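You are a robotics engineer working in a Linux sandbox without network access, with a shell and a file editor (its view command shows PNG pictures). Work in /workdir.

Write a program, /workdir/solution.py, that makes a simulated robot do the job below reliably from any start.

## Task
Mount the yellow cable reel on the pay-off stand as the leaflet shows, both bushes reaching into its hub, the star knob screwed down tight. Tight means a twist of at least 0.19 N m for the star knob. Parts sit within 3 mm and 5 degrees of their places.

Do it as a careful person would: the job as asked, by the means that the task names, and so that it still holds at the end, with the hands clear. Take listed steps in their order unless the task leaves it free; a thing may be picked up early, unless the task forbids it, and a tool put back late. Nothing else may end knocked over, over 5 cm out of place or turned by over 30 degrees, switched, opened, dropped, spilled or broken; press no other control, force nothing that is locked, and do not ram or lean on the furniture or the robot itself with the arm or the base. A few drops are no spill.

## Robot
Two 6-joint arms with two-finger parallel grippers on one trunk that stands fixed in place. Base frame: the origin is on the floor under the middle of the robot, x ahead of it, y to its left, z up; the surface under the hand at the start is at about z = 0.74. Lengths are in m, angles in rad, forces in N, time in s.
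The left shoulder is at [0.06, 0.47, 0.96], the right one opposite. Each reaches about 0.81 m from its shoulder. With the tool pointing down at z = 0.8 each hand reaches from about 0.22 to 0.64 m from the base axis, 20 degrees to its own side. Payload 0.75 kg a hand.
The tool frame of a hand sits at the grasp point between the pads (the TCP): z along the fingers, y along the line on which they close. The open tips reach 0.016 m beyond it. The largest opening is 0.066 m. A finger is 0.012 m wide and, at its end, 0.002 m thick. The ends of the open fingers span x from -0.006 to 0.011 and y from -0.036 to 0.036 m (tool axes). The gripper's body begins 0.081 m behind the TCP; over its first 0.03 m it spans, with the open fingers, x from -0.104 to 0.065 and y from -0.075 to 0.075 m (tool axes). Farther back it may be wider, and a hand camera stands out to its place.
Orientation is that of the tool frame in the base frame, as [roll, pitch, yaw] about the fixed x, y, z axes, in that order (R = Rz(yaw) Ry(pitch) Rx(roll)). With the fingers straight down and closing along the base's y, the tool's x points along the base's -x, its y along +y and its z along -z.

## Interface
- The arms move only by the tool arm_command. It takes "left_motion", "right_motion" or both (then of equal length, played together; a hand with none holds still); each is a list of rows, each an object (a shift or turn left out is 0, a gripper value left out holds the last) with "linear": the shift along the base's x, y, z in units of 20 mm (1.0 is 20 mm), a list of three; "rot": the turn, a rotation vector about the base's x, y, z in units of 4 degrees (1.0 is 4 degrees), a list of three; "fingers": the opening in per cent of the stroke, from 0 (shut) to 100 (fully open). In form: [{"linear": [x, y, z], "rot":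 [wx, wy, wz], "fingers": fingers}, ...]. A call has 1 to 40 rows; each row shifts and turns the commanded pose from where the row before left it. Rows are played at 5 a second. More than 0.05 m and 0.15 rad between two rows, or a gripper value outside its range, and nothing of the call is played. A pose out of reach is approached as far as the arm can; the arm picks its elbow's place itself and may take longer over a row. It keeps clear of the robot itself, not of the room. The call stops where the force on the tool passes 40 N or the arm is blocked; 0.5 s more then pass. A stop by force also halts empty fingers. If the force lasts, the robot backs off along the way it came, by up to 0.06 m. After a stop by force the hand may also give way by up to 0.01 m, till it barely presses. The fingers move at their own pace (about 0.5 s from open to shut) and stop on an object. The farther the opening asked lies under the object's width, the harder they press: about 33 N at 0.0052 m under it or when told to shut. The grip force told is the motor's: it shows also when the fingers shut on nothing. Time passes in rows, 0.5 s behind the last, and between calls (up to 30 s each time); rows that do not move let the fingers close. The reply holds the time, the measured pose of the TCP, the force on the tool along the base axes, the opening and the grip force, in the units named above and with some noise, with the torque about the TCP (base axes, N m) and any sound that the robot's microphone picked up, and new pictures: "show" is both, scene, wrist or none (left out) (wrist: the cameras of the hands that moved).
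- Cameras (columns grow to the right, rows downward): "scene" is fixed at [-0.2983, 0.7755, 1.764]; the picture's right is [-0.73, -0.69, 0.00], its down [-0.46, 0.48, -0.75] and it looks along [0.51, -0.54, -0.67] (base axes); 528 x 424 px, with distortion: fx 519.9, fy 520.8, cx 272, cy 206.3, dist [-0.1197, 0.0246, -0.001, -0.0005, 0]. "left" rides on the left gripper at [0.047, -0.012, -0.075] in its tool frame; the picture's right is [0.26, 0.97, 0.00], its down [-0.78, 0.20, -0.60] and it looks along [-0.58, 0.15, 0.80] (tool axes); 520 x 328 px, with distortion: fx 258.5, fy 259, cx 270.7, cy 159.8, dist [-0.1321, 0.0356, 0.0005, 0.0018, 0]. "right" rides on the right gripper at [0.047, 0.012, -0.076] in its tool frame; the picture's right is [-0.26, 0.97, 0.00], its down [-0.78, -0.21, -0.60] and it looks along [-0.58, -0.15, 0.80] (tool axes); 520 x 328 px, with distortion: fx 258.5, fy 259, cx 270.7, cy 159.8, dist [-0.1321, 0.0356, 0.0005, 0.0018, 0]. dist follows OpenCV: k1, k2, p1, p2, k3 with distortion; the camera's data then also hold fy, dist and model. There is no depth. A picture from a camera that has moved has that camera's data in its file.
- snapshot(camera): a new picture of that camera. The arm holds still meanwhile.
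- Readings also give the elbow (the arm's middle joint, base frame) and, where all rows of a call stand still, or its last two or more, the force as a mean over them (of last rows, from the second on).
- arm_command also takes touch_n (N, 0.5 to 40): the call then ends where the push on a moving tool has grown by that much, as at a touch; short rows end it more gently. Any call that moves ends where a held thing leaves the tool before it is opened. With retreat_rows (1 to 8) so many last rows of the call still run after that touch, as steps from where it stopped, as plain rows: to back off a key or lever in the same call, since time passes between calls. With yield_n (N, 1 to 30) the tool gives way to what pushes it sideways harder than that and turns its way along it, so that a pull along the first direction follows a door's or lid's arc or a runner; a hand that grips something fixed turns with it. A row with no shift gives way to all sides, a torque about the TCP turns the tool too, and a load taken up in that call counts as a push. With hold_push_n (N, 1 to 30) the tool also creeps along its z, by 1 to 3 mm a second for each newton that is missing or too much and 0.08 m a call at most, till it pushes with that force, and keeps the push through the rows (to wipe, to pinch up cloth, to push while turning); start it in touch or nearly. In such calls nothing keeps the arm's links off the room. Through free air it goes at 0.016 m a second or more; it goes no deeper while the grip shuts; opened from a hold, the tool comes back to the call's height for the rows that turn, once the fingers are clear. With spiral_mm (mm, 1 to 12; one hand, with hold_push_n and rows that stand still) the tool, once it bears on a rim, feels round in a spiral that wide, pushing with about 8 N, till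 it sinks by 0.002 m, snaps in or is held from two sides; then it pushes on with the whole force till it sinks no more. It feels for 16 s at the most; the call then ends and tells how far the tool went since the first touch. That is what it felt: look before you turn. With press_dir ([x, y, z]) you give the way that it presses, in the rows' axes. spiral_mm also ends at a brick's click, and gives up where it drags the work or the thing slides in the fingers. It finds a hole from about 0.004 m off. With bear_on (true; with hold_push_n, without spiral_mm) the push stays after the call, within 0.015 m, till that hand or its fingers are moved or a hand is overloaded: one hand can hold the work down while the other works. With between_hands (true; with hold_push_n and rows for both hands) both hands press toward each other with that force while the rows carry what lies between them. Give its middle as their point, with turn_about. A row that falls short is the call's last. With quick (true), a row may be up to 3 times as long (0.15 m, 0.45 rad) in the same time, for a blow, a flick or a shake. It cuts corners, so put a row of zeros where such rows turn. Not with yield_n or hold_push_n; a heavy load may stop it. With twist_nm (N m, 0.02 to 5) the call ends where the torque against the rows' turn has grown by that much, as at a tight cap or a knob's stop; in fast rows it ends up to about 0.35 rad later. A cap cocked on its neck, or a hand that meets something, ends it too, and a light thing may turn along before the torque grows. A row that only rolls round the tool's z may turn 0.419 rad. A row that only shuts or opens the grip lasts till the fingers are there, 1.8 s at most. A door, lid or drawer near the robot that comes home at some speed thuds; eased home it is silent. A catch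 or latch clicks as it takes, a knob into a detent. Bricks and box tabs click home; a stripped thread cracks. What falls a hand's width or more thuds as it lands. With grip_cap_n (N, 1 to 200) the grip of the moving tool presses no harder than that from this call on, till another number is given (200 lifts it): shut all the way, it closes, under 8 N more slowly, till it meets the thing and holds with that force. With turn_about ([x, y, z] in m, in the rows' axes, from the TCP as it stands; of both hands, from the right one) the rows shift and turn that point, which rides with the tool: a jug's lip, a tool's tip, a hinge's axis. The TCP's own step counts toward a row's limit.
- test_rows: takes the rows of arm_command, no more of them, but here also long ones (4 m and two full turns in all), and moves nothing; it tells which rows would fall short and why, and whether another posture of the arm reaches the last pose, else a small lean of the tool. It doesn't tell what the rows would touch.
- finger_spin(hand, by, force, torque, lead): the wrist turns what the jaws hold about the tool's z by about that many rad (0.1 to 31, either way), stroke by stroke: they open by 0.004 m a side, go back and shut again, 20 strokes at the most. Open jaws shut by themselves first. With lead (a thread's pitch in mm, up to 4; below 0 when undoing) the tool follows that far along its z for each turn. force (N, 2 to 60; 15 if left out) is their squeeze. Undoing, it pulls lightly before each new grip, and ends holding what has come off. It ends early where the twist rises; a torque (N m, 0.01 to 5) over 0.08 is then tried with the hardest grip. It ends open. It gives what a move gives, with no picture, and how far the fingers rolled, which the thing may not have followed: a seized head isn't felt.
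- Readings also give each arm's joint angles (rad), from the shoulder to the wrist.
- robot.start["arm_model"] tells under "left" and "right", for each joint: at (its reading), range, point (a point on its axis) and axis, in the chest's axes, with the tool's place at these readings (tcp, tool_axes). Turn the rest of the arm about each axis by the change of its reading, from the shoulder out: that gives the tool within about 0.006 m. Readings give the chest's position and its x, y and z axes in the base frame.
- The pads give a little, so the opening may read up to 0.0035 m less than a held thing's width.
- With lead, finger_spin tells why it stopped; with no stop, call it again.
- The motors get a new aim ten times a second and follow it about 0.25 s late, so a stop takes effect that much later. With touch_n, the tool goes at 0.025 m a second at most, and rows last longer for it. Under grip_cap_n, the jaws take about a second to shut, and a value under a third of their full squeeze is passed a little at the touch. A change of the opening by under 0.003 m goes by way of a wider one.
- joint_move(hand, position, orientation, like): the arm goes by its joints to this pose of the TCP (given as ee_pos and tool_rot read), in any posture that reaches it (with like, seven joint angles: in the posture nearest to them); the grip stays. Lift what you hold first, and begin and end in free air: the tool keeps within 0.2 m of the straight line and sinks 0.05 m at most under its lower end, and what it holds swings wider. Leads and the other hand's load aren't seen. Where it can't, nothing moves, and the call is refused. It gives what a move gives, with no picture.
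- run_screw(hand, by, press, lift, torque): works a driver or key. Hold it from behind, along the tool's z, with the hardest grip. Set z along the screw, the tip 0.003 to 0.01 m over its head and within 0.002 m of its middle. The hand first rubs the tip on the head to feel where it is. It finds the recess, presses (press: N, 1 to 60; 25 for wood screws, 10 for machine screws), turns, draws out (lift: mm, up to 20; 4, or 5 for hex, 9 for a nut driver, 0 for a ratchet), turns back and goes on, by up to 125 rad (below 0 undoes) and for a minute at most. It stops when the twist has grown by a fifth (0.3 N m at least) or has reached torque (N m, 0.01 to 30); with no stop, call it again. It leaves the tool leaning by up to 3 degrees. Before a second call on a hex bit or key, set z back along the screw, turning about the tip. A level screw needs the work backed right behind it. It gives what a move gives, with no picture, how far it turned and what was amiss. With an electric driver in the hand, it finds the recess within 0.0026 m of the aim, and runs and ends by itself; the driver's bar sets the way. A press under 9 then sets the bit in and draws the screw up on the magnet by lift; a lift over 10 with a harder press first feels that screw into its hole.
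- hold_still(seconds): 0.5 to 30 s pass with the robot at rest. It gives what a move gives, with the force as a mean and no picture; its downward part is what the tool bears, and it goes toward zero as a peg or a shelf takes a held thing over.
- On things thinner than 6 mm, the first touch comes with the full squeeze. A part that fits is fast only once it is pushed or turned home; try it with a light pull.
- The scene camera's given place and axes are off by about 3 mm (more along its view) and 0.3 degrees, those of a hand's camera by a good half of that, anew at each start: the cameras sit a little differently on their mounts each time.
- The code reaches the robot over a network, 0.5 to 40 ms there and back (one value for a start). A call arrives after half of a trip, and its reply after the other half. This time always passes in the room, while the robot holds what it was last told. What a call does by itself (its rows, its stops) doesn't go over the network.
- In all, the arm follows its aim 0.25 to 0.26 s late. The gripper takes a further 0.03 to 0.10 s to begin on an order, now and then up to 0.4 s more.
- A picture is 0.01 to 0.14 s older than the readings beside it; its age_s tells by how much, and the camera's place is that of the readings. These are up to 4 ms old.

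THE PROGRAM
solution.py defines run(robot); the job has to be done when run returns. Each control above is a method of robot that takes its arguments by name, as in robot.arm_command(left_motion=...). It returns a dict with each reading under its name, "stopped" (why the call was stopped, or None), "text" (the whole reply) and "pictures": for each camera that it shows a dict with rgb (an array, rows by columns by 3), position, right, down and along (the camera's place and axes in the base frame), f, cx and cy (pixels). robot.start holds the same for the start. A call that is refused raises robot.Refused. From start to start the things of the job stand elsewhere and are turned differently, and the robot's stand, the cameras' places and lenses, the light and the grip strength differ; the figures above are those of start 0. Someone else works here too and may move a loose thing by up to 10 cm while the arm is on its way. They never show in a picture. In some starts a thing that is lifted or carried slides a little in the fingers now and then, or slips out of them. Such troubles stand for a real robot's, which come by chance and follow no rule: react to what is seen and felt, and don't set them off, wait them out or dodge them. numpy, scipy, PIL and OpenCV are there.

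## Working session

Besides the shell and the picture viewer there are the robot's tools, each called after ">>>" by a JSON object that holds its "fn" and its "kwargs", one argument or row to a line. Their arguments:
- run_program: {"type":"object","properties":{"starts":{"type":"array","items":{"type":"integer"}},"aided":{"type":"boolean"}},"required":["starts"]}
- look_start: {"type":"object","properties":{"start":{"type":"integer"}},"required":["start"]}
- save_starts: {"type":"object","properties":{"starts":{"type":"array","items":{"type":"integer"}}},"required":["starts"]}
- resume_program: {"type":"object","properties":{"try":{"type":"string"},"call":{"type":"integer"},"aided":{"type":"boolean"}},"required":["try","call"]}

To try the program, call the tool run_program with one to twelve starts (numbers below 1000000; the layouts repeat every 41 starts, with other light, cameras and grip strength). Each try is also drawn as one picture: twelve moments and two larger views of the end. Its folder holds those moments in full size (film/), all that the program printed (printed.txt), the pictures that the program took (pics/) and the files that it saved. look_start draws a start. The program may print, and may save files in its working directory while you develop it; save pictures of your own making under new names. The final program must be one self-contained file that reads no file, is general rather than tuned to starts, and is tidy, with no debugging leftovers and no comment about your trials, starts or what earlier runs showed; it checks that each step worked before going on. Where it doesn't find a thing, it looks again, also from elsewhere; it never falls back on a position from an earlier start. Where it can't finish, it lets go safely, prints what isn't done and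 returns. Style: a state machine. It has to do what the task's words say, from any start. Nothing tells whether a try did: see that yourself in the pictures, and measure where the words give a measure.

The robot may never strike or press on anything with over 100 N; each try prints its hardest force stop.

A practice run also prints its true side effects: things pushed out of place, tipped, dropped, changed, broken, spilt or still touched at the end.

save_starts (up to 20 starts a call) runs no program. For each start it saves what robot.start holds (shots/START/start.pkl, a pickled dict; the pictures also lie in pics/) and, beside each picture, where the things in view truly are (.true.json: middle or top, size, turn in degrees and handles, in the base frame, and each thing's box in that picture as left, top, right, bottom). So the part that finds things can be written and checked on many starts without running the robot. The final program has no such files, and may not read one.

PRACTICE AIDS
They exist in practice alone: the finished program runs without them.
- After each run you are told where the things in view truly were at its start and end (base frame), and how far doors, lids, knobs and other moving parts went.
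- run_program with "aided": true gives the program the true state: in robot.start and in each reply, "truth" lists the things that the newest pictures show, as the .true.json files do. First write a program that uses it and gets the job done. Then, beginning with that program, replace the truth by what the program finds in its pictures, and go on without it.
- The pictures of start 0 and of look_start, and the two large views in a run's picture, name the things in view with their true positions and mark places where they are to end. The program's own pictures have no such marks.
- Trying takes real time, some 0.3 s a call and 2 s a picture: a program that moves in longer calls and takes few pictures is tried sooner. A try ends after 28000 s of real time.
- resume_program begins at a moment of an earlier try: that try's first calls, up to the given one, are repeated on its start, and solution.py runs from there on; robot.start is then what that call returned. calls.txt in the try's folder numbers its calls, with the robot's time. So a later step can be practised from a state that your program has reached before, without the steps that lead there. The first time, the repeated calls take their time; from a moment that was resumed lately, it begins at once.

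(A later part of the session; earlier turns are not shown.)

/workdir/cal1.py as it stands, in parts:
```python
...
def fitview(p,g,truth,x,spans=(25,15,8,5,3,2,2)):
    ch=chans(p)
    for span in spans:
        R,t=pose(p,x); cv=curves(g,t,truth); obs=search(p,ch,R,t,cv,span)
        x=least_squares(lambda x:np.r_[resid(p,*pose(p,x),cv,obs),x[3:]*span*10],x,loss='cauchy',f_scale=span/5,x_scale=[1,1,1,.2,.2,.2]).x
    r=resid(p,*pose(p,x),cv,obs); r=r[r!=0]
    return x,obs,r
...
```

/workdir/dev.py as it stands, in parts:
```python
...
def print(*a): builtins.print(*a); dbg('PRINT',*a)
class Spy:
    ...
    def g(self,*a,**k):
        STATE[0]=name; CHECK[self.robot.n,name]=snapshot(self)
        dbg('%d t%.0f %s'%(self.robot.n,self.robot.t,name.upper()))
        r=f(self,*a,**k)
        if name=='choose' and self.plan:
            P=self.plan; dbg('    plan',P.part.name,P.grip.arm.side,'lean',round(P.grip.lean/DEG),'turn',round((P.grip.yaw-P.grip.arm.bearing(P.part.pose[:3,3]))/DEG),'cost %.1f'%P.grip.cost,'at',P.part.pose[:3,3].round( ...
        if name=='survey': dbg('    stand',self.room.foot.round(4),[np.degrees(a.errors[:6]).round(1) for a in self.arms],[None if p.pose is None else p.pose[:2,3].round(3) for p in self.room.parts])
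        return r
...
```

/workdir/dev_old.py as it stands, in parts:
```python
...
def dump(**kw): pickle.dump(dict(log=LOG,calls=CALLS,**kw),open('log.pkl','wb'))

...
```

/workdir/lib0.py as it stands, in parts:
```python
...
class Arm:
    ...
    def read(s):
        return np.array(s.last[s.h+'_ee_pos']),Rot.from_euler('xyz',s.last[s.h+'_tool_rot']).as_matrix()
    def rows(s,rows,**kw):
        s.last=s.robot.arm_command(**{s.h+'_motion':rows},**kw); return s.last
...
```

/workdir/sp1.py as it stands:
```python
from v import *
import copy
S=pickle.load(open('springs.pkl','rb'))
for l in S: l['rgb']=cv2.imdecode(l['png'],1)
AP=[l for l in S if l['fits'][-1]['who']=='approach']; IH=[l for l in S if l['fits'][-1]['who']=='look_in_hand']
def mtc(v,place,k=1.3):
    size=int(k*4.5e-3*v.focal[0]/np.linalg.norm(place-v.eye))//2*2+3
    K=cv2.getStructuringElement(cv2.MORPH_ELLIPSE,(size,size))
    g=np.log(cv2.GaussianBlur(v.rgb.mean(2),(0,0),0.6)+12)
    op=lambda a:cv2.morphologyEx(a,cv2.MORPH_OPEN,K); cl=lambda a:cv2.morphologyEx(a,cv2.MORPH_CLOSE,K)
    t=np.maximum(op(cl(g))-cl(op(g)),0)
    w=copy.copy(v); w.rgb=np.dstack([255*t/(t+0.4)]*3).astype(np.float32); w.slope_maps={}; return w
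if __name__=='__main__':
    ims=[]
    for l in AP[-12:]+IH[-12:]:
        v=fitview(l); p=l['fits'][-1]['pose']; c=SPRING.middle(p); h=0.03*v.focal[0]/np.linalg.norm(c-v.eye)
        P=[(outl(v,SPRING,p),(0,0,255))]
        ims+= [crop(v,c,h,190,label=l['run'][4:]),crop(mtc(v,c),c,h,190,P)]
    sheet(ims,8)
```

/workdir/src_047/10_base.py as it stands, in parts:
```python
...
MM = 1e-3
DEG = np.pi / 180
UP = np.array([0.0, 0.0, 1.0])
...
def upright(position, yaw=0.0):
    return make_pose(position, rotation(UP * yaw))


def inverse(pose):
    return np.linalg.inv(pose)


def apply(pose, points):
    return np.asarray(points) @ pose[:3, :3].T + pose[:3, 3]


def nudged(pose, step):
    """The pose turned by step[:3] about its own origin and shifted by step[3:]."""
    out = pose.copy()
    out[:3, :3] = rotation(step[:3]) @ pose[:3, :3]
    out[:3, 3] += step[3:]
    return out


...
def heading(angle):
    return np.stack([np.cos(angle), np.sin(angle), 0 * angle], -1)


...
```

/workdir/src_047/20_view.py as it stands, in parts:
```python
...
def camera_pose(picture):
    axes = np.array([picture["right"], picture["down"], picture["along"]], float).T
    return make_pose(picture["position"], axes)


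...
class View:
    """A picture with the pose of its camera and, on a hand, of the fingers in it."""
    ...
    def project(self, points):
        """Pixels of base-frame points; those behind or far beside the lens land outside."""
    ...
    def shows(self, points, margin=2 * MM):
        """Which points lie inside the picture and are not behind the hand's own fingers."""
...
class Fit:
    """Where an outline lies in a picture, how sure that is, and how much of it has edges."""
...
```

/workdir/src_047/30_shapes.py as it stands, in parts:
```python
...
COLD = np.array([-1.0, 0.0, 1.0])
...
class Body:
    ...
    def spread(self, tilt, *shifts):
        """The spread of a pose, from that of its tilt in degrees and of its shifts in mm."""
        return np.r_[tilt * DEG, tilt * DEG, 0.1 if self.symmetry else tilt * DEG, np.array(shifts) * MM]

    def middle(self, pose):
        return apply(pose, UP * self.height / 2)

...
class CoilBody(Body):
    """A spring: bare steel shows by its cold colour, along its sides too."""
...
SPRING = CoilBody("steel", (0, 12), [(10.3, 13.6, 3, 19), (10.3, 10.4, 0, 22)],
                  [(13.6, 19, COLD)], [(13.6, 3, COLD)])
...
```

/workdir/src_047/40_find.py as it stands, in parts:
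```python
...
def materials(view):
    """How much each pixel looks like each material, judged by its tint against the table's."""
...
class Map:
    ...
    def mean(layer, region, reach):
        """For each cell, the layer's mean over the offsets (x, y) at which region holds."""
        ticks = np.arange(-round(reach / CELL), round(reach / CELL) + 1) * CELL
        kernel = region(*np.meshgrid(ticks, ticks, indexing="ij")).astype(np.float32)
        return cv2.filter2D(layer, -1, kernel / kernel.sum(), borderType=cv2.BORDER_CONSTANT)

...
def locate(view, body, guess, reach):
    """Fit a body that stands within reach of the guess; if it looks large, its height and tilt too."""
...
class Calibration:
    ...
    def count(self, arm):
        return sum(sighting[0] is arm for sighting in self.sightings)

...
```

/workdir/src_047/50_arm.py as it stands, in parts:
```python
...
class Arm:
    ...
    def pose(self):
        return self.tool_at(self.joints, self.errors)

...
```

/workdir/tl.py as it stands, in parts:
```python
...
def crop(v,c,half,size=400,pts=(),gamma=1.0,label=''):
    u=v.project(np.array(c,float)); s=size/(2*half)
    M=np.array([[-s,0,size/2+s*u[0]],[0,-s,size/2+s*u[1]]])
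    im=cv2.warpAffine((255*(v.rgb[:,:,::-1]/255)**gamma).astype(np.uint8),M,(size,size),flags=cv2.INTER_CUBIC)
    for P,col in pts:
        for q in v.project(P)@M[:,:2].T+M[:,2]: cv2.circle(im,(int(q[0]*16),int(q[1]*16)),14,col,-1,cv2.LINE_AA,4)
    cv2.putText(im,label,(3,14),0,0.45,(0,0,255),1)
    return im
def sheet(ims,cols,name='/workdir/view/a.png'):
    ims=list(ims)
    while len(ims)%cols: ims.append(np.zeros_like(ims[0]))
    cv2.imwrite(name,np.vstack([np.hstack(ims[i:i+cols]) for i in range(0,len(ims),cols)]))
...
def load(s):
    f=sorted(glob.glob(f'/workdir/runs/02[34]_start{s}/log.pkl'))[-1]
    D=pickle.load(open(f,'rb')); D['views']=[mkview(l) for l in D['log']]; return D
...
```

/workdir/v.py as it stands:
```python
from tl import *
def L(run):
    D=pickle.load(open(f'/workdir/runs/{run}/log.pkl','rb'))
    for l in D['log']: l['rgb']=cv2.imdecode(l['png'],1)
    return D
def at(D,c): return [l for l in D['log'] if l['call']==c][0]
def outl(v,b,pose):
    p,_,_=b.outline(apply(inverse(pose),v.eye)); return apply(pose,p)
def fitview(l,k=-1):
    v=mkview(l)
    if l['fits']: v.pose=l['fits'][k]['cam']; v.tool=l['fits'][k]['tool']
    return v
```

View /workdir/view/a.png

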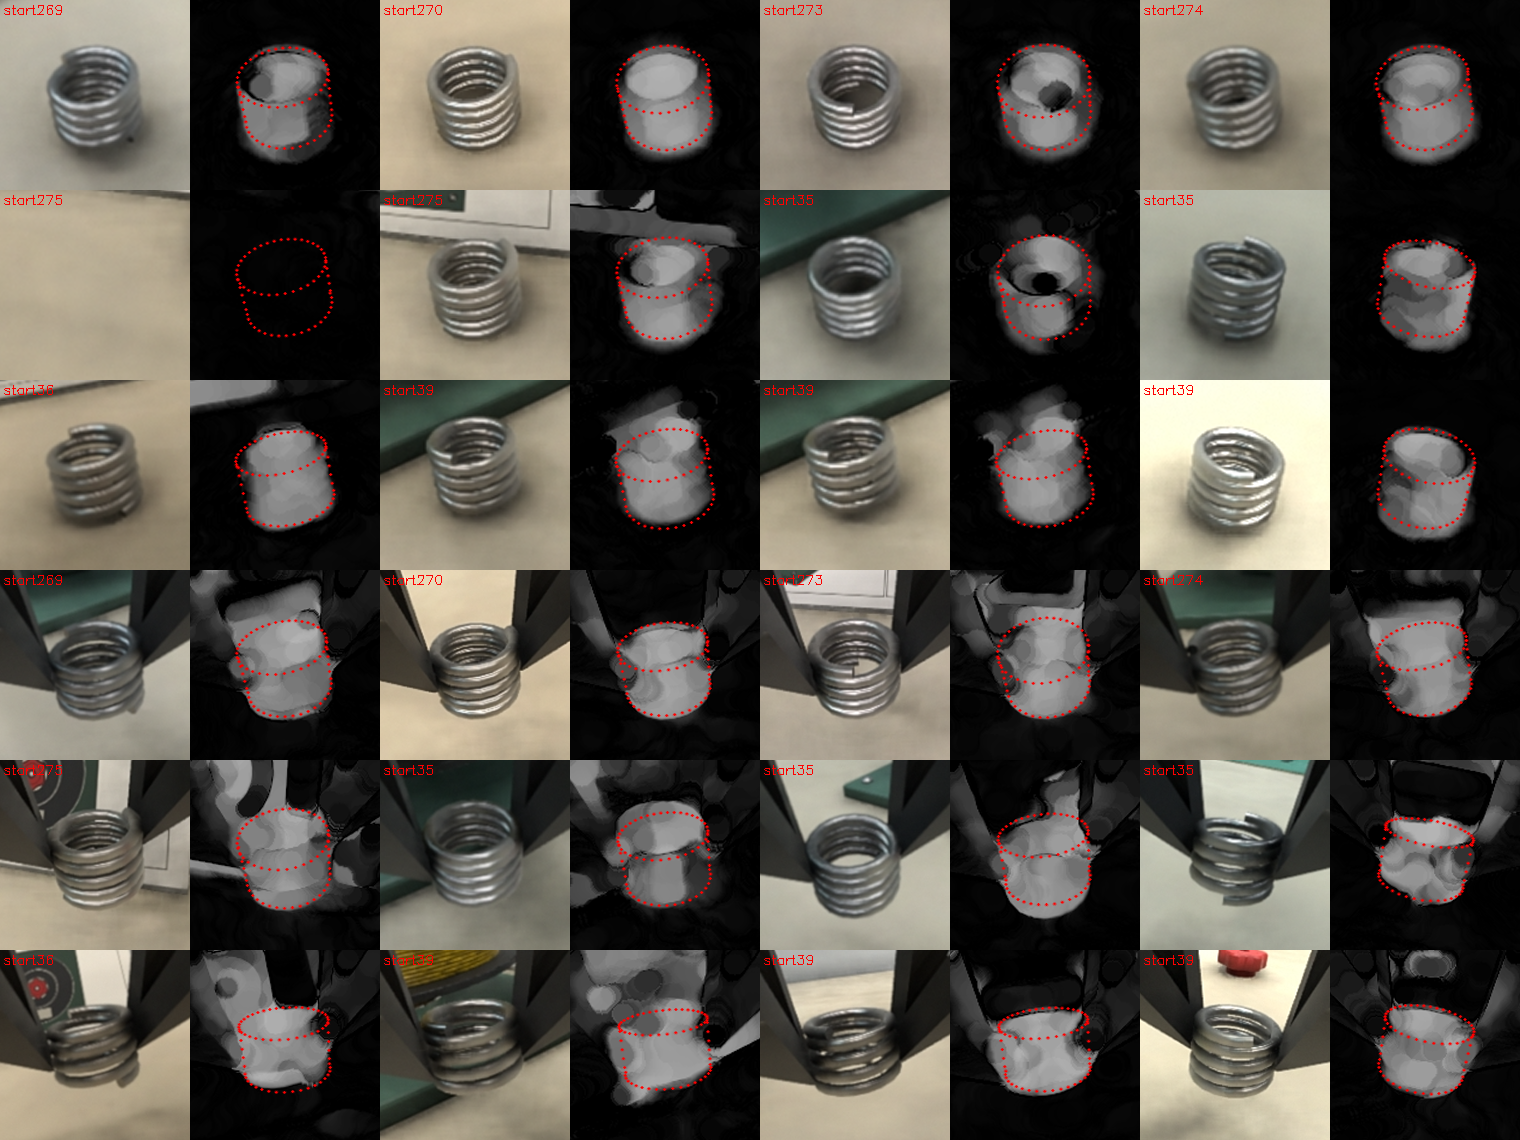

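```bash
cd /workdir; export MALLOC_TRIM_THRESHOLD_=1000000000 MALLOC_MMAP_THRESHOLD_=1000000000; cat > sp2.py <<'E'
from sp1 import *
PAR=dict(R=12.,pitch=4.7,turns=4.,hand=1,up=.6,dn=1.8,k=.25)
def scores(v,pose,shifts,P):
    if not hasattr(v,'lg'): v.lg=np.log(cv2.GaussianBlur(v.rgb.mean(2),(0,0),0.6)+12)
    t=np.linspace(-.5,.5,int(P['turns']*24)+1)*P['turns']
    loc=heading(P['hand']*2*np.pi*t)*P['R']*MM+UP*(11+P['pitch']*t[:,None])*MM
    eye=apply(inverse(pose),v.eye)
    s=eye-loc; # leaves the cylinder at share q
    q=-2*(loc[:,:2]*s[:,:2]).sum(1)/(s[:,:2]**2).sum(1)
    seen=(q<0)|(loc[:,2]+q*s[:,2]>21*MM)
    pts=apply(pose,loc); seen&=v.shows(pts,0.0); pts=pts[seen]
    if len(pts)<10: return np.zeros(len(shifts))
    a,b=(cv2.remap(v.lg,v.project(pts+pose[:3,2]*o*MM+shifts[:,None]).astype(np.float32),None,cv2.INTER_LINEAR,borderMode=cv2.BORDER_REPLICATE) for o in (P['up'],-P['dn']))
    return np.tanh((a-b)/P['k']).mean(1)
def best(v,pose,shifts,P=PAR,n=18):
    r=[]
    for y in np.arange(n)*2*np.pi/n:
        p=pose@upright([0,0,0],y); s=scores(v,p,shifts,P); r.append((s.max(),nudged(p,np.r_[0,0,0,shifts[s.argmax()]])))
    return max(r,key=lambda x:x[0])
def grid(reach,step):
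    t=np.arange(-reach,reach+step/2,step)*MM; return np.stack(np.meshgrid(t,t,[0.]),-1).reshape(-1,3)
if __name__=='__main__':
    good=[l for l in AP if l['fits'][-1]['support']>.6][::5]
    V=[(fitview(l),l['fits'][-1]['pose']) for l in good]
    G=grid(3,.75)
    def ev(**k):
        P={**PAR,**k}; r=[best(v,p,G,P,12) for v,p in V]; print(k,np.mean([x[0] for x in r]).round(3),np.min([x[0] for x in r]).round(2),flush=True)
    t=time.time(); ev(); print(time.time()-t); ev(hand=-1)
    for k,vals in dict(R=(11.5,12.5,13),pitch=(4.4,4.55,4.85,5),up=(0,.3,1),dn=(1.2,1.5,2.2)).items():
        for x in vals: ev(**{k:x})
E
python sp2.py
```

```text
{} 0.541 0.26
0.30291152000427246
{'hand': -1} 0.537 0.24
{'R': 11.5} 0.46 0.26
{'R': 12.5} 0.553 0.22
{'R': 13} 0.494 0.21
{'pitch': 4.4} 0.548 0.25
{'pitch': 4.55} 0.549 0.25
{'pitch': 4.85} 0.515 0.25
{'pitch': 5} 0.477 0.25
{'up': 0} 0.537 0.22
{'up': 0.3} 0.542 0.24
{'up': 1} 0.547 0.27
{'dn': 1.2} 0.539 0.22
{'dn': 1.5} 0.543 0.24
{'dn': 2.2} 0.542 0.28
```

```bash
cd /workdir; export MALLOC_TRIM_THRESHOLD_=1000000000 MALLOC_MMAP_THRESHOLD_=1000000000; cat > sp3.py <<'E'
from sp2 import *
good=[l for l in AP if l['fits'][-1]['support']>.6]
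ims=[]
P={**PAR,'R':12.3,'pitch':4.55}
for l in good[::14]+good[-3:-1]:
    v=fitview(l); p0=l['fits'][-1]['pose']; s,p=best(v,p0,grid(6,.5),P,24); c=SPRING.middle(p); h=0.02*v.focal[0]/np.linalg.norm(c-v.eye)
    t=np.linspace(-2,2,97); loc=heading(2*np.pi*t)*P['R']*MM+UP*(11+P['pitch']*t[:,None])*MM
    eye=apply(inverse(p),v.eye); d=eye-loc; q=-2*(loc[:,:2]*d[:,:2]).sum(1)/(d[:,:2]**2).sum(1); seen=(q<0)|(loc[:,2]+q*d[:,2]>21*MM)
    ims+=[crop(v,c,h,310,[(apply(p,loc[seen]),(0,0,255))],label='%s %.2f %s'%(l['run'][9:],s,((p-p0)[:2,3]*1e3).round(1)))]
sheet(ims,5)
E
python sp3.py
```

```text
(no output)
```

View /workdir/view/a.png

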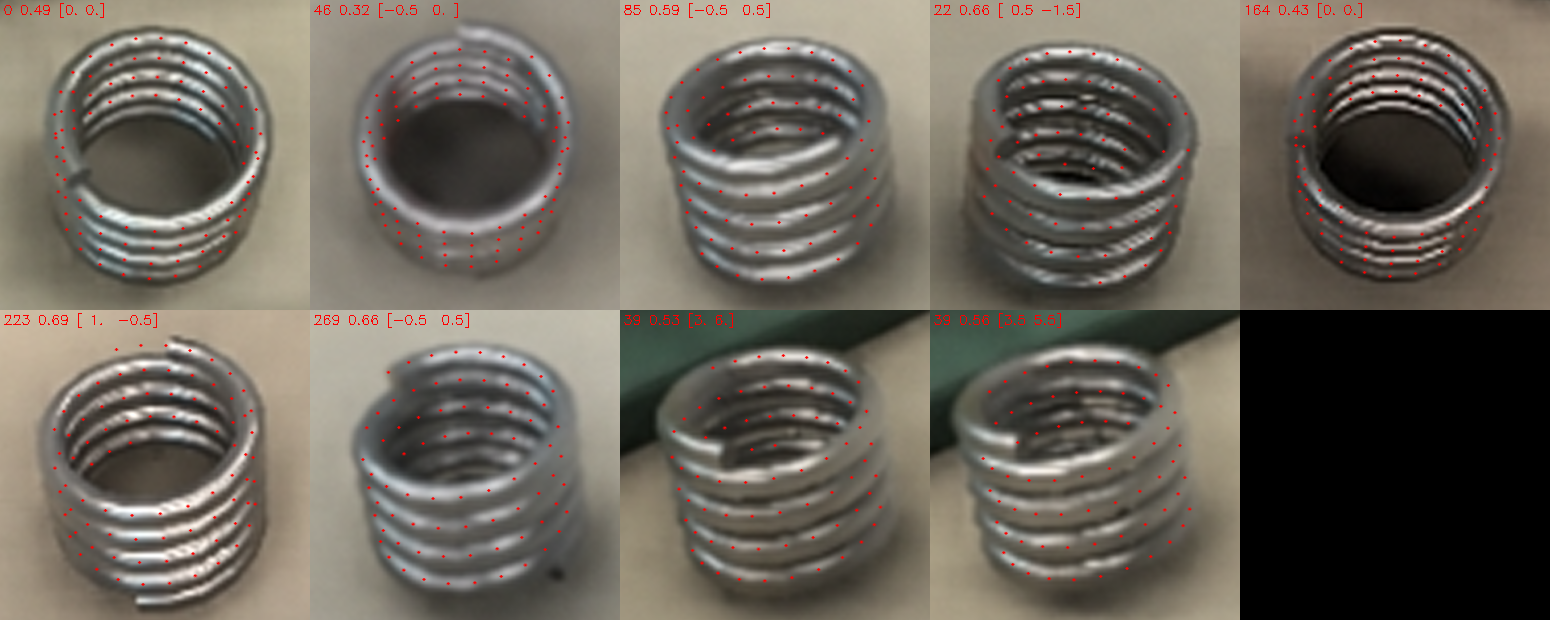

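```bash
cd /workdir; export MALLOC_TRIM_THRESHOLD_=1000000000 MALLOC_MMAP_THRESHOLD_=1000000000; cat > sp4.py <<'E'
from sp2 import *
good=[l for l in AP if l['fits'][-1]['support']>.6][::3]
V=[(fitview(l),l['fits'][-1]['pose']) for l in good]
G=grid(2.5,.5)
P={**PAR,'R':12.3,'pitch':4.45,'turns':4.5}
def ev(P): return np.mean([best(v,p,G,P,12)[0] for v,p in V])*P['turns']**.5
cur=ev(P); print(cur)
for it in range(2):
  for k,st in dict(R=.15,pitch=.07,turns=.25,up=.3,dn=.2).items():
    for sg in (1,-1):
        while True:
            Q={**P,k:P[k]+sg*st}; e=ev(Q)
            if e<=cur: break
            P,cur=Q,e
  print(P,cur)
print(ev({**P,'hand':-1}))
E
time python sp4.py
```

```text
1.1795543
{'R': 12.15, 'pitch': 4.45, 'turns': 4.5, 'hand': 1, 'up': 0.6, 'dn': 1.8, 'k': 0.25} 1.192183
{'R': 12.15, 'pitch': 4.45, 'turns': 4.5, 'hand': 1, 'up': 0.6, 'dn': 1.8, 'k': 0.25} 1.192183
1.1761489
real	0m14.708s
user	0m14.745s
sys	0m0.154s
```

```bash
cd /workdir; export MALLOC_TRIM_THRESHOLD_=1000000000 MALLOC_MMAP_THRESHOLD_=1000000000; cat > sp5.py <<'E'
from sp1 import *
TURNS=np.linspace(0,4.5,109)
WIRE=heading(2*np.pi*TURNS)*12.15*MM+UP*(1+4.45*TURNS[:,None])*MM
def fit_coil(view,guess,spread,W=60):
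    light=np.log(cv2.GaussianBlur(view.rgb.mean(2),(0,0),0.6)+12)
    def contrast(pose,shifts):
        sight=apply(inverse(pose),view.eye)-WIRE
        chord=-2*(WIRE*sight)[:,:2].sum(1)/(sight*sight)[:,:2].sum(1)
        points=apply(pose,WIRE[(chord<0)|(WIRE[:,2]+chord*sight[:,2]>21*MM)])
        points=points[view.shows(points,0.0)]
        if len(points)<10: return np.zeros(len(shifts))
        wire,gap=(cv2.remap(light,view.project(points+pose[:3,2]*o*MM+shifts[:,None]).astype(np.float32),None,cv2.INTER_LINEAR) for o in (0.6,-1.8))
        return np.tanh(4*(wire-gap)).mean(1)
    def best(pose,yaws,shifts):
        found=[]
        for yaw in yaws*DEG:
            turned=pose@upright([0,0,0],yaw)
            c=contrast(turned,shifts)
            merit=c-(((pose[:3,3]+shifts-guess[:3,3])/spread)**2).sum(1)/(2*W)
            k=merit.argmax(); found.append((merit[k],c[k],nudged(turned,np.r_[0,0,0,shifts[k]])))
        return max(found,key=lambda f:f[0])
    sight=(view.eye-guess[:3,3])/spread
    plane=np.linalg.svd(sight[None])[2][1:]*spread
    ticks=np.linspace(-2.5,2.5,int(5*spread.max()/(1.2*MM))+1)
    shifts=np.stack(np.meshgrid(ticks,ticks),-1).reshape(-1,2)@plane
    pose=best(guess,np.arange(0,360,30),shifts)[2]
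    ticks=np.arange(-3,4)*0.5*MM
    cube=np.stack(np.meshgrid(ticks,ticks,ticks),-1).reshape(-1,3)
    for _ in range(3): _,c,pose=best(pose,np.arange(-45,46,15),cube)
    return Fit(pose,support=c)
def local(v,d):
    s=v.tool[:3,1]; r=np.cross(s,UP); r/=np.linalg.norm(r); return np.array([d@r,d@s,d[2]])*1e3
def st(n,a):
    a=np.array(a); print(n,'med',np.median(a,0).round(2),'sd',a.std(0).round(2),'min',a.min(0).round(2),'max',a.max(0).round(2))
if __name__=='__main__':
    rng=np.random.default_rng(0); rows=[];rows2=[];rows3=[];rows4=[];last=None
    t=time.time()
    for l in S:
        v=fitview(l); f0=max(l['fits'],key=lambda f:f['support']); g=l['fits'][0]['guess']
        if f0['who']=='approach':
            f=fit_coil(v,nudged(g,np.r_[0,0,0,rng.uniform(-8,8,2)*MM,0]),np.array([9,9,1.5])*MM); d=local(v,f.position-f0['pose'][:3,3])
            if f0['support']>.5: rows.append([*d,f.support]); last=f.position-f0['pose'][:3,3]
            if f0['support']<.5 or np.abs(d).max()>3: print('AP',l['run'],l['call'],'old %.2f new %.2f'%(f0['support'],f.support),d.round(1))
        elif l['state']=='pick':
            g2=nudged(g,np.r_[0,0,0,last]); f=fit_coil(v,g2,np.array([3,3,3])*MM); d=local(v,f.position-g2[:3,3]); rows2.append([*d,f.support]); rows3.append(local(v,f0['pose'][:3,3]-g[:3,3]))
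            if np.abs(d).max()>3.5: print('IH',l['run'],l['call'],'old %.2f new %.2f'%(f0['support'],f.support),d.round(1),rows3[-1].round(1))
            e=rng.normal(0,3*MM,3); f2=fit_coil(v,nudged(f.pose,np.r_[0,0,0,e]),np.array([3,3,3])*MM); rows4.append(local(v,f2.position-f.position))
    st('approach new-old',rows); st('hand-approach new',rows2); st('hand-approach old',rows3); st('after 3mm',rows4); print(time.time()-t)
E
python sp5.py
```

```text
IH 025_start1 168 old 0.73 new 0.42 [-0.4  0.2  6.8] [-1.7  1.8  1. ]
AP 035_start10 245 old 0.70 new 0.62 [-4.9 -0.6  1.7]
IH 035_start10 257 old 0.72 new 0.47 [ 5.4  0.  -2.2] [-1.2  0.7  0.7]
AP 035_start15 216 old 0.44 new 0.44 [-2.3  0.6  0.5]
AP 035_start15 227 old 0.39 new 0.46 [ 0.3  0.3 -1.8]
AP 035_start15 237 old 0.38 new 0.47 [ 0.3  0.8 -1.5]
AP 035_start15 247 old 0.34 new 0.45 [ 0.3  0.7 -0.8]
AP 035_start15 257 old 0.42 new 0.46 [-3.   0.3  0.8]
AP 035_start15 267 old 0.34 new 0.46 [-0.6  0.5 -1. ]
AP 035_start15 277 old 0.37 new 0.43 [-2.6  0.5  0.2]
AP 035_start15 287 old 0.38 new 0.45 [-2.7  0.3  0.6]
AP 035_start15 297 old 0.38 new 0.45 [ 0.4  0.5 -1.7]
AP 035_start15 307 old 0.41 new 0.43 [-0.   0.5 -0.9]
AP 035_start15 317 old 0.39 new 0.43 [-0.3  1.   0.2]
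AP 035_start15 327 old 0.37 new 0.46 [-0.4  0.9 -0. ]
AP 035_start15 337 old 0.42 new 0.44 [ 0.   0.9 -0.9]
AP 035_start15 347 old 0.58 new 0.43 [-3.5  0.7  2.2]
AP 035_start45 200 old 0.63 new 0.65 [-4.1  0.5  2.5]
AP 035_start9 207 old 0.51 new 0.57 [-4.3  0.8  1.1]
IH 035_start9 216 old 0.58 new 0.37 [ 3.8 -0.7  3.4] [-0.2  0.3  0.5]
AP 039_start45 215 old 0.78 new 0.66 [-3.   0.4  1.4]
AP 039_start50 242 old 0.79 new 0.59 [-3.3  0.5  0.2]
IH 039_start50 249 old 0.75 new 0.33 [1.1 2.1 4.5] [ 4.7  0.4 -3.6]
IH 039_start52 163 old 0.82 new 0.35 [2.4 1.4 4.6] [ 4.7  0.5 -0.8]
IH 040_start85 202 old 0.95 new 0.40 [-2.3  0.5  3.9] [-1.9 -0.5  1.5]
IH 040_start85 225 old 1.00 new 0.40 [ 4.3 -0.6  6.6] [-2.4  0.2  1.5]
IH 040_start85 264 old 1.00 new 0.40 [ 0.1 -3.6  5.4] [ 1.  -2.3  0.9]
IH 040_start91 245 old 0.61 new 0.47 [0.4 0.5 3.9] [-0.6 -0.1  0. ]
AP 040_start91 258 old 0.84 new 0.62 [-4.2  0.2  0.8]
IH 040_start91 266 old 0.73 new 0.45 [2.4 0.9 3.8] [ 8.5 -2.9 -4.7]
AP 040_start91 280 old 0.65 new 0.63 [ 2.1 -0.5  3.1]
IH 040_start91 287 old 0.71 new 0.52 [ 1.7 -1.4  4.5] [ 0.1 -0.5 -0.9]
IH 044_start124 275 old 0.90 new 0.37 [ 1.3 -1.5  7.3] [-1.3 -0.2  1.3]
AP 045_start173 241 old 0.77 new 0.61 [-4.5  0.5  1. ]
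IH 045_start176 238 old 0.90 new 0.34 [1.2 0.3 3.6] [0.4 1.6 1. ]
AP 046_start230 186 old 0.00 new 0.03 [-6.9  4.7 -0.1]
IH 046_start230 206 old 0.82 new 0.45 [0.2 1.4 7.4] [-1.8  0.3  0.6]
IH 047_start215 274 old 0.97 new 0.39 [1.4 0.2 3.8] [ 6.4  0.3 -0.6]
IH 047_start260 203 old 0.83 new 0.44 [ 0.1 -3.   3.9] [-1.1 -0.3  0.8]
AP 047_start275 172 old 0.00 new 0.02 [0.1 4.7 0.1]
AP 049_start36 220 old 0.71 new 0.58 [-2.1  1.   3.1]
IH 049_start36 226 old 0.76 new 0.39 [4.4 1.7 6.3] [2.4 1.1 0.8]
AP 049_start39 248 old 0.64 new 0.54 [ 3.7 -1.3  1.9]
approach new-old med [-0.15  0.2   0.19  0.59] sd [1.46 0.52 1.09 0.09] min [-4.93 -1.44 -2.09  0.27] max [3.68 1.34 3.14 0.69]
hand-approach new med [0.41 0.19 0.95 0.45] sd [1.37 1.22 1.94 0.09] min [-2.51 -3.58 -2.25  0.26] max [5.36 2.27 7.43 0.67]
hand-approach old med [0.05 0.21 0.06] sd [2.33 1.06 2.11] min [-6.03 -2.91 -8.67] max [8.91 3.99 7.36]
after 3mm med [-0.09 -0.03  0.19] sd [2.38 0.91 2.51] min [ -4.01  -2.64 -10.94] max [9.61 4.27 6.79]
50.37288212776184
```

```bash
cd /workdir; export MALLOC_TRIM_THRESHOLD_=1000000000 MALLOC_MMAP_THRESHOLD_=1000000000; python - <<'E'
s=open('sp5.py').read()
s=s.replace("wire,gap=(","top,wire,gap=(").replace("for o in (0.6,-1.8))","for o in OFF)").replace("return np.tanh(4*(wire-gap)).mean(1)","return eval(EXPR).mean(1)")
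s=s.replace("TURNS=np","OFF=eval(os.environ.get('OFF','(2.4,.4,-1.8)')); EXPR=compile(os.environ.get('EXPR','np.tanh(4*(wire-np.maximum(top,gap)))'),'e','eval')\nTURNS=np",1)
open('sp5.py','w').write(s)
E
t(){ OFF="$1" EXPR="$2" python sp5.py > /tmp/o$3.txt; }
t "(2.4,.4,-1.8)" "np.tanh(4*(wire-np.maximum(top,gap)))" 1 & t "(2.4,.4,-1.8)" "(np.tanh(4*(wire-top))+np.tanh(4*(wire-gap)))/2" 2; wait
t "(1.9,.3,-1.8)" "np.tanh(6*(wire-np.maximum(top,gap)))" 3 & t "(1.9,.3,-1.8)" "np.tanh(3*np.maximum(wire-np.maximum(top,gap),-.05))" 4; wait
for k in 1 2 3 4; do grep -c "^IH" /tmp/o$k.txt; tail -5 /tmp/o$k.txt | grep -v old\ med; tail -5 /tmp/o$k.txt | head -1; done
```

```text
21
hand-approach new med [-0.08 -0.13 -0.52  0.17] sd [1.73 1.63 2.16 0.14] min [-6.14 -4.3  -6.49 -0.09] max [4.54 7.24 6.01 0.46]
after 3mm med [-0.02  0.   -0.08] sd [1.82 1.41 2.39] min [ -5.37  -5.78 -13.59] max [8.89 7.74 6.14]
84.31223750114441
approach new-old med [ 0.25  0.17 -0.52  0.33] sd [3.93 4.33 1.17 0.14] min [-16.7  -24.49  -3.07  -0.05] max [22.35 25.2   4.14  0.53]
14
hand-approach new med [-0.07  0.01 -0.07  0.41] sd [1.62 1.24 1.87 0.1 ] min [-4.59 -4.06 -6.02  0.19] max [5.41 1.97 6.01 0.6 ]
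after 3mm med [-0.07  0.   -0.12] sd [1.26 0.75 2.64] min [ -3.52  -1.26 -10.2 ] max [9.3  4.31 9.68]
86.01963996887207
approach new-old med [ 0.07  0.19 -0.22  0.49] sd [1.75 0.47 1.13 0.11] min [-7.25 -1.29 -2.81  0.11] max [5.47 1.82 4.39 0.62]
23
hand-approach new med [ 0.   -0.01 -0.19  0.17] sd [1.87 1.84 2.02 0.15] min [-5.38 -8.42 -6.64 -0.09] max [3.81 4.05 4.89 0.46]
after 3mm med [-0.02  0.01 -0.21] sd [1.83 1.37 2.8 ] min [ -4.63  -5.88 -12.91] max [8.97 7.74 6.55]
79.38381385803223
approach new-old med [ 0.14  0.17 -0.3   0.36] sd [3.95 4.57 1.11 0.15] min [-16.32 -25.42  -3.07  -0.06] max [22.35 25.4   3.89  0.54]
7
hand-approach new med [ 0.28  0.   -0.16  0.29] sd [1.38 1.25 1.37 0.09] min [-5.33 -3.41 -3.94  0.01] max [4.02 2.61 5.49 0.49]
after 3mm med [-0.09 -0.02 -0.03] sd [2.02 1.26 2.47] min [ -5.23  -2.87 -11.17] max [9.99 8.77 6.12]
78.50612545013428
approach new-old med [ 0.26  0.09 -0.37  0.35] sd [2.02 1.79 0.97 0.12] min [-10.81  -8.81  -2.33  -0.03] max [ 6.52 15.43  3.18  0.52]
```

```bash
cd /workdir; export MALLOC_TRIM_THRESHOLD_=1000000000 MALLOC_MMAP_THRESHOLD_=1000000000; cat exp_drop2.py; cat > sp6.py <<'E'
from sp1 import *
import json
def pic(run,n):
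    j=json.load(open(f'runs/{run}/pics/{n}.json')); j['rgb']=cv2.imread(f'runs/{run}/pics/{n}.png')[:,:,::-1]; return View(j,camera_pose(j))
def painted(v,place):
    m=materials(v)
    if m is None: return v,None
    size=int(8e-3*v.focal[0]/np.linalg.norm(place-v.eye))//2*2+1
    K=cv2.getStructuringElement(cv2.MORPH_ELLIPSE,(size,size))
    g=cv2.morphologyEx(np.minimum(m['green']+m['black'],1).astype(np.float32),cv2.MORPH_OPEN,K)[...,None]
    t=np.average(v.rgb.reshape(-1,3),0,m['table'].ravel())
    w=copy.copy(v); w.rgb=(v.rgb*(1-g)+t*g).astype(np.float32); w.slope_maps={}; return w,m
if __name__=='__main__':
    ims=[]; c=np.array([0.469,-0.009,0.855])
    items=[(pic('048_start39',n),c) for n in '321_left 326_left 332_right 336_left'.split()]
    for l in [l for l in S if l['run'] in('049_start39','049_start35','047_start269','047_start274')][:11]: items.append((fitview(l),SPRING.middle(l['fits'][-1]['pose'])))
    for v,c in items:
        h=0.045*v.focal[0]/np.linalg.norm(c-v.eye); w,m=painted(v,c)
        ims+=[crop(v,c,h,170),crop(w,c,h,170,label='' if m else 'none'),crop(mtc(v,c),c,h,170)]
    sheet(ims,9)
E
python sp6.py
```

```text
RESUME=[]
import random
ST=dict(k=None)
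_cmd2=Arm.command
def command2(self,rows,**o):
    if ST['k'] is not None and self is JOB.arm:
        if len(rows)>ST['k']:
            k=ST['k']; ST['k']=None
            rows=[dict(r) for r in rows[:k+1]]; rows[k]['fingers']=100
            _cmd2(self,rows+[{}]*3,**o); self.aim=self.joints; raise Trouble('TEST DROP')
        ST['k']-=len(rows)
    _cmd2(self,rows,**o)
Arm.command=command2
_carry=Job.carry
def carry(self):
    n=NAMES[id(self.part.body)]
    if 'rnd' not in ST:
        ST['rnd']=r=random.Random(int(self.room.foot[0]*1e7)); ST['todo']={'upper','knob',r.choice(['disc','lower','reel','lower','disc'])}
    if n in ST['todo']:
        ST['todo'].remove(n); ST['k']=ST['rnd'].randint(4,12)
    r=_carry(self); ST['k']=None
    return r
Job.carry=carry
```

View /workdir/view/a.png

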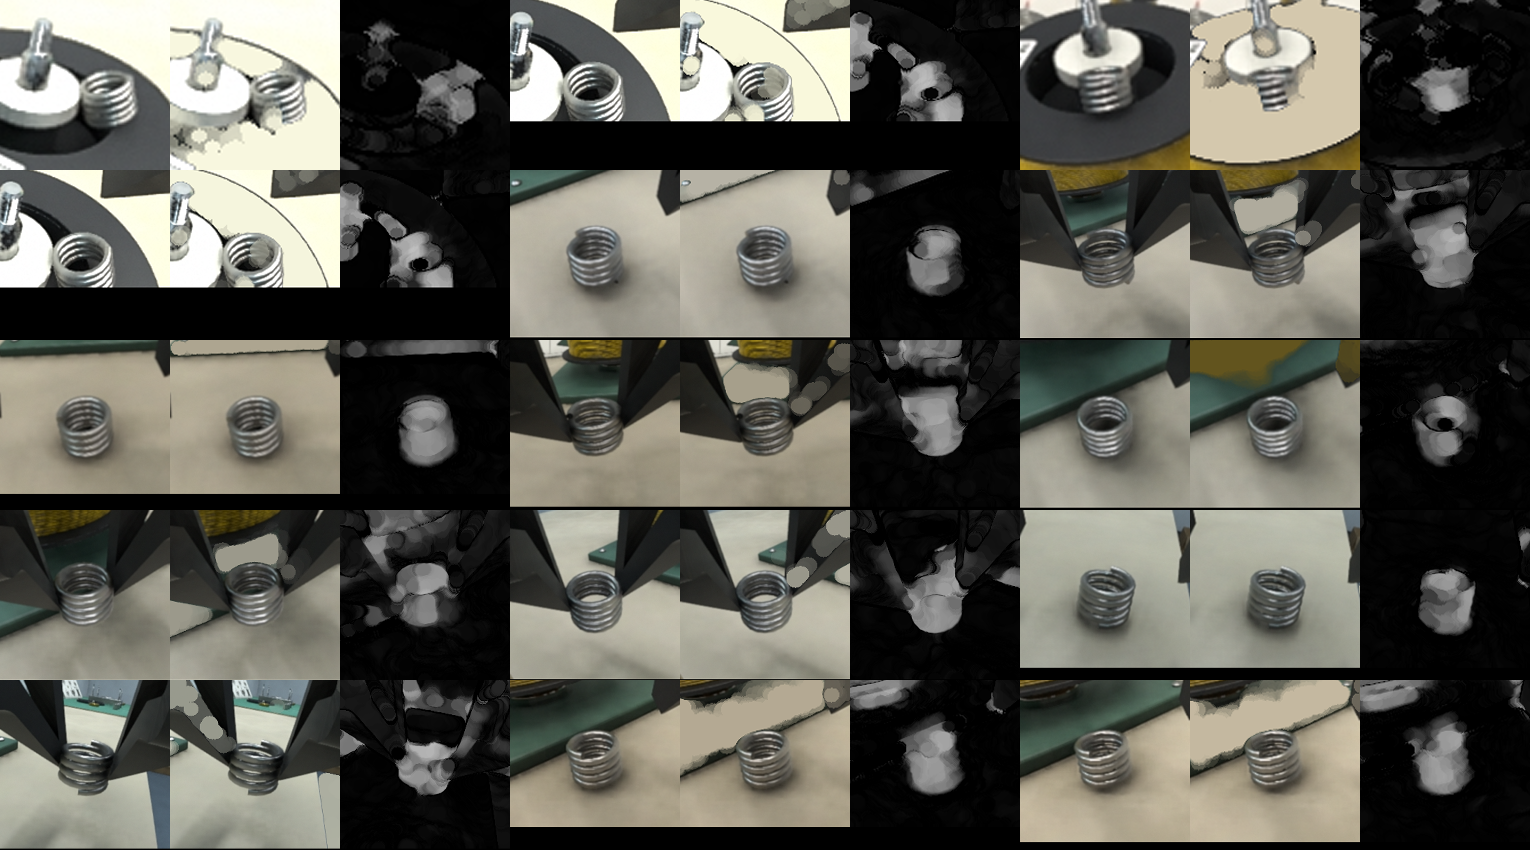

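```bash
cd /workdir; export MALLOC_TRIM_THRESHOLD_=1000000000 MALLOC_MMAP_THRESHOLD_=1000000000; cat > sp7.py <<'E'
import os; os.environ['EXPR']='np.tanh(4*(wire-gap))'; os.environ['OFF']='(2,.6,-1.8)'
from sp5 import *
from sp6 import pic
if not os.path.exists('spref.pkl'):
    REF=[]
    for l in AP:
        v=fitview(l); g=l['fits'][0]['guess']; f=locate(v,SPRING,g,12*MM); h=fit_coil(v,nudged(g,np.r_[0,0,0,(f.pose-g)[:2,3],0]),np.array([3 if l['run']=='049_start39' else 1.2]*2+[1.0])*MM)
        REF.append((g,f.pose,f.support,h.pose,h.support))
    pickle.dump(REF,open('spref.pkl','wb'))
REF=pickle.load(open('spref.pkl','rb'))
def steel(v,place,a,k,sat=.4):
    r,g,b=cv2.split(np.log(cv2.GaussianBlur(v.rgb,(0,0),0.6)+12))
    size=int(k*MM*v.focal[0]/np.linalg.norm(place-v.eye))//2*2+3
    K=cv2.getStructuringElement(cv2.MORPH_ELLIPSE,(size,size))
    op=lambda a:cv2.morphologyEx(a,cv2.MORPH_OPEN,K); cl=lambda a:cv2.morphologyEx(a,cv2.MORPH_CLOSE,K)
    t=np.maximum(op(cl(g))-cl(op(g)),0)
    s=b-np.maximum(r,g)+a*np.minimum(t/sat,1)
    w=copy.copy(v); w.rgb=np.dstack([128-50*s,128+0*s,128+50*s]).astype(np.float32); w.slope_maps={}; return w
NEW=CoilBody("steel", (0, 12), [(0, 13.6, 3, 19), (10.3, 10.4, 0, 22)],[], [(13.6, 19, COLD),(13.6, 3, COLD)])
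if __name__=='__main__':
  for a,k,sat,body in eval(sys.argv[1]):
    rows=[];neg=[];hard=[]
    for l,(g,old,so,ref,sr) in zip(AP,REF):
        if l['run']=='035_start15' and l['call']>230: continue
        v=fitview(l); w=v if a is None else steel(v,g[:3,3],a,k,sat); f=locate(w,body,g,22*MM)
        if sr<.15: neg.append(round(f.support,2)); continue
        rows.append([*local(v,f.position-ref[:3,3]),f.support])
        if l['run']=='049_start39' and l['call']<260: hard.append(np.round(rows[-1],1))
    st(str((a,k,sat,body is NEW)),rows); print('   neg',neg,'hard',*hard,flush=True)
E
python sp7.py "[(None,0,0,SPRING)]"; python sp7.py "[(0,4,.4,SPRING),(0,4,.4,NEW),(.15,4,.2,NEW),(.3,4,.2,NEW)]" > /tmp/a.txt & python sp7.py "[(.15,2.5,.2,NEW),(.3,2.5,.2,NEW),(.3,4,.4,NEW),(.3,2.5,.1,NEW)]" > /tmp/b.txt; wait; cat /tmp/a.txt /tmp/b.txt | sed 's/np.float64//g'
```

```text
(None, 0, 0, False) med [ 0.03 -0.15  0.05  0.85] sd [0.81 0.48 1.02 0.07] min [-2.94 -1.   -3.74  0.63] max [3.   1.49 2.35 0.96]
   neg [np.float64(0.01), np.float64(0.15)] hard [-2.9  1.5 -1.5  0.7] [-0.7  0.5 -3.1  0.8]
(0, 4, 0.4, False) med [ 1.22 -0.34 -1.11  0.8 ] sd [1.17 0.65 1.15 0.08] min [-0.85 -1.21 -4.36  0.52] max [8.11 1.52 1.23 0.93]
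   neg [(0.0), (0.09)] hard [2.6 0.  0.5 0.8] [2.4 0.  0.8 0.8]
(0, 4, 0.4, True) med [ 1.4  -0.33 -1.04  0.85] sd [1.16 0.69 1.09 0.09] min [-0.89 -1.2  -3.52  0.58] max [6.22 1.76 1.15 0.99]
   neg [(0.0), (0.09)] hard [2.6 0.  0.5 0.9] [2.4 0.  0.8 0.9]
(0.15, 4, 0.2, True) med [ 0.47 -0.17  0.09  0.93] sd [1.71 0.38 1.22 0.08] min [-2.65 -1.48 -3.65  0.62] max [7.01 0.91 2.94 1.  ]
   neg [(0.0), (0.15)] hard [3.1 0.2 0.1 0.9] [ 4.3  0.5 -0.1  0.9]
(0.3, 4, 0.2, True) med [-0.08 -0.1   0.16  0.91] sd [1.98 0.38 1.38 0.08] min [-3.77 -1.09 -3.04  0.63] max [7.29 1.27 3.1  1.  ]
   neg [(0.01), (0.12)] hard [ 4.2  0.3 -0.4  0.9] [ 5.1  0.6 -0.5  0.9]
(0.15, 2.5, 0.2, True) med [ 0.83 -0.17 -0.24  0.9 ] sd [1.66 0.4  1.04 0.08] min [-2.59 -1.21 -3.02  0.65] max [7.43 0.99 2.21 1.  ]
   neg [(0.0), (0.13)] hard [2.5 0.2 0.6 0.9] [4.  0.5 0.  0.9]
(0.3, 2.5, 0.2, True) med [ 0.49 -0.09 -0.08  0.89] sd [1.83 0.39 1.21 0.08] min [-2.73 -1.19 -2.83  0.65] max [7.08 0.91 2.89 1.  ]
   neg [(0.0), (0.14)] hard [ 4.1  0.3 -0.4  0.9] [ 4.3  0.7 -0.2  0.8]
(0.3, 4, 0.4, True) med [ 0.48 -0.16 -0.21  0.92] sd [1.87 0.41 1.19 0.08] min [-2.36 -1.54 -3.7   0.64] max [7.48 0.9  2.44 1.  ]
   neg [(0.0), (0.13)] hard [ 3.5  0.1 -0.1  0.9] [ 5.3  0.5 -0.8  0.8]
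(0.3, 2.5, 0.1, True) med [ 0.3  -0.11  0.22  0.88] sd [1.91 0.39 1.39 0.08] min [-3.41 -1.18 -2.63  0.63] max [5.87 0.86 3.39 1.  ]
   neg [(0.02), (0.17)] hard [ 3.8  0.5 -0.3  0.8] [3.9 0.8 0.1 0.8]
```

```bash
cd /workdir; python - <<'E'
import glob,re,collections,os
C=collections.Counter(); n=0; J=collections.Counter()
for d in sorted(glob.glob('runs/0[34]*')):
    if not os.path.exists(d+'/printed.txt'): continue
    t=open(d+'/printed.txt').read()
    if 'TEST' in t or 'cork disc is mounted' not in t: continue
    n+=1; k=0; got=[]
    for l in t.split('\n'):
        if l.endswith('is mounted.'): k+=1
        if 'left the tool' in l or 'not in the fingers' in l or 'not between the f' in l: got.append('disc lower reel upper spring knob'.split()[k]+('' if 'left the tool' in l else '?'))
    for g in set(got): C[g]+=1
    J[t.count('upper bush is stuck')]+=1
    if got: print(d[5:],*got,end='; ')
print(); print(n,C,sorted(J.items()))
E
grep -n -B3 -A12 "Trouble" runs/046_start223/dbg.txt | cut -c1-170 | tail -24
```

```text
034_start16 upper?; 034_start5 upper? knob?; 035_start3 reel; 035_start48 lower?; 039_start48 disc; 039_start50 disc?; 039_start56 knob knob; 046_start206 lower reel; 046_start223 spring?; 047_start260 knob?; 047_start273 reel; 048_start34 reel reel; 048_start36 lower? reel; 
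87 Counter({'reel': 5, 'upper?': 2, 'knob?': 2, 'lower?': 2, 'disc': 1, 'disc?': 1, 'knob': 1, 'lower': 1, 'spring?': 1}) [(0, 62), (1, 22), (2, 2), (10, 1)]
109-239 t348 PICK
110-    242 grip w26.2 F [-1.2 -0.6  0.2]
111-   [stop 244] stopped in row 1 (right hand): the held thing left the tool; the commanded pose is now the measured one
112:PRINT Trouble: the spring is not in the fingers.
113-244 t354 RECOVER
114-247 t358 SEARCH
115-    259 SPACE spring n3 s0.90 t4 at[ 0.35  -0.365  0.753] 5s true [0.341, -0.366, 0.751] t0 y122.0
116-259 t376 CHOOSE
117-    plan spring right lean 20 turn 40 cost 5.0 at [ 0.35  -0.365  0.74 ] stop None
118-259 t376 APPROACH
119-    262 approach spring s0.95 n62 d[0.2 0.4 0.1] r[-0.1  0.1 -0. ] at[-154.1 -286.7    0.1] tilt0.1 true [0.341, -0.366, 0.751] t0 y122.0
120-262 t385 PICK
121-    266 grip w26.5 F [-2.7 -1.1  2.2]
122-    268 look_in_hand spring s0.95 n39 d[-0.4 -1.5  0.9] r[-4.6 -3.1 -0. ] at[-151.5 -289.3   32.7] tilt5.9 true [0.344, -0.368, 0.783] t0 y122.0
123-268 t391 CARRY
124-272 t397 THREAD
```

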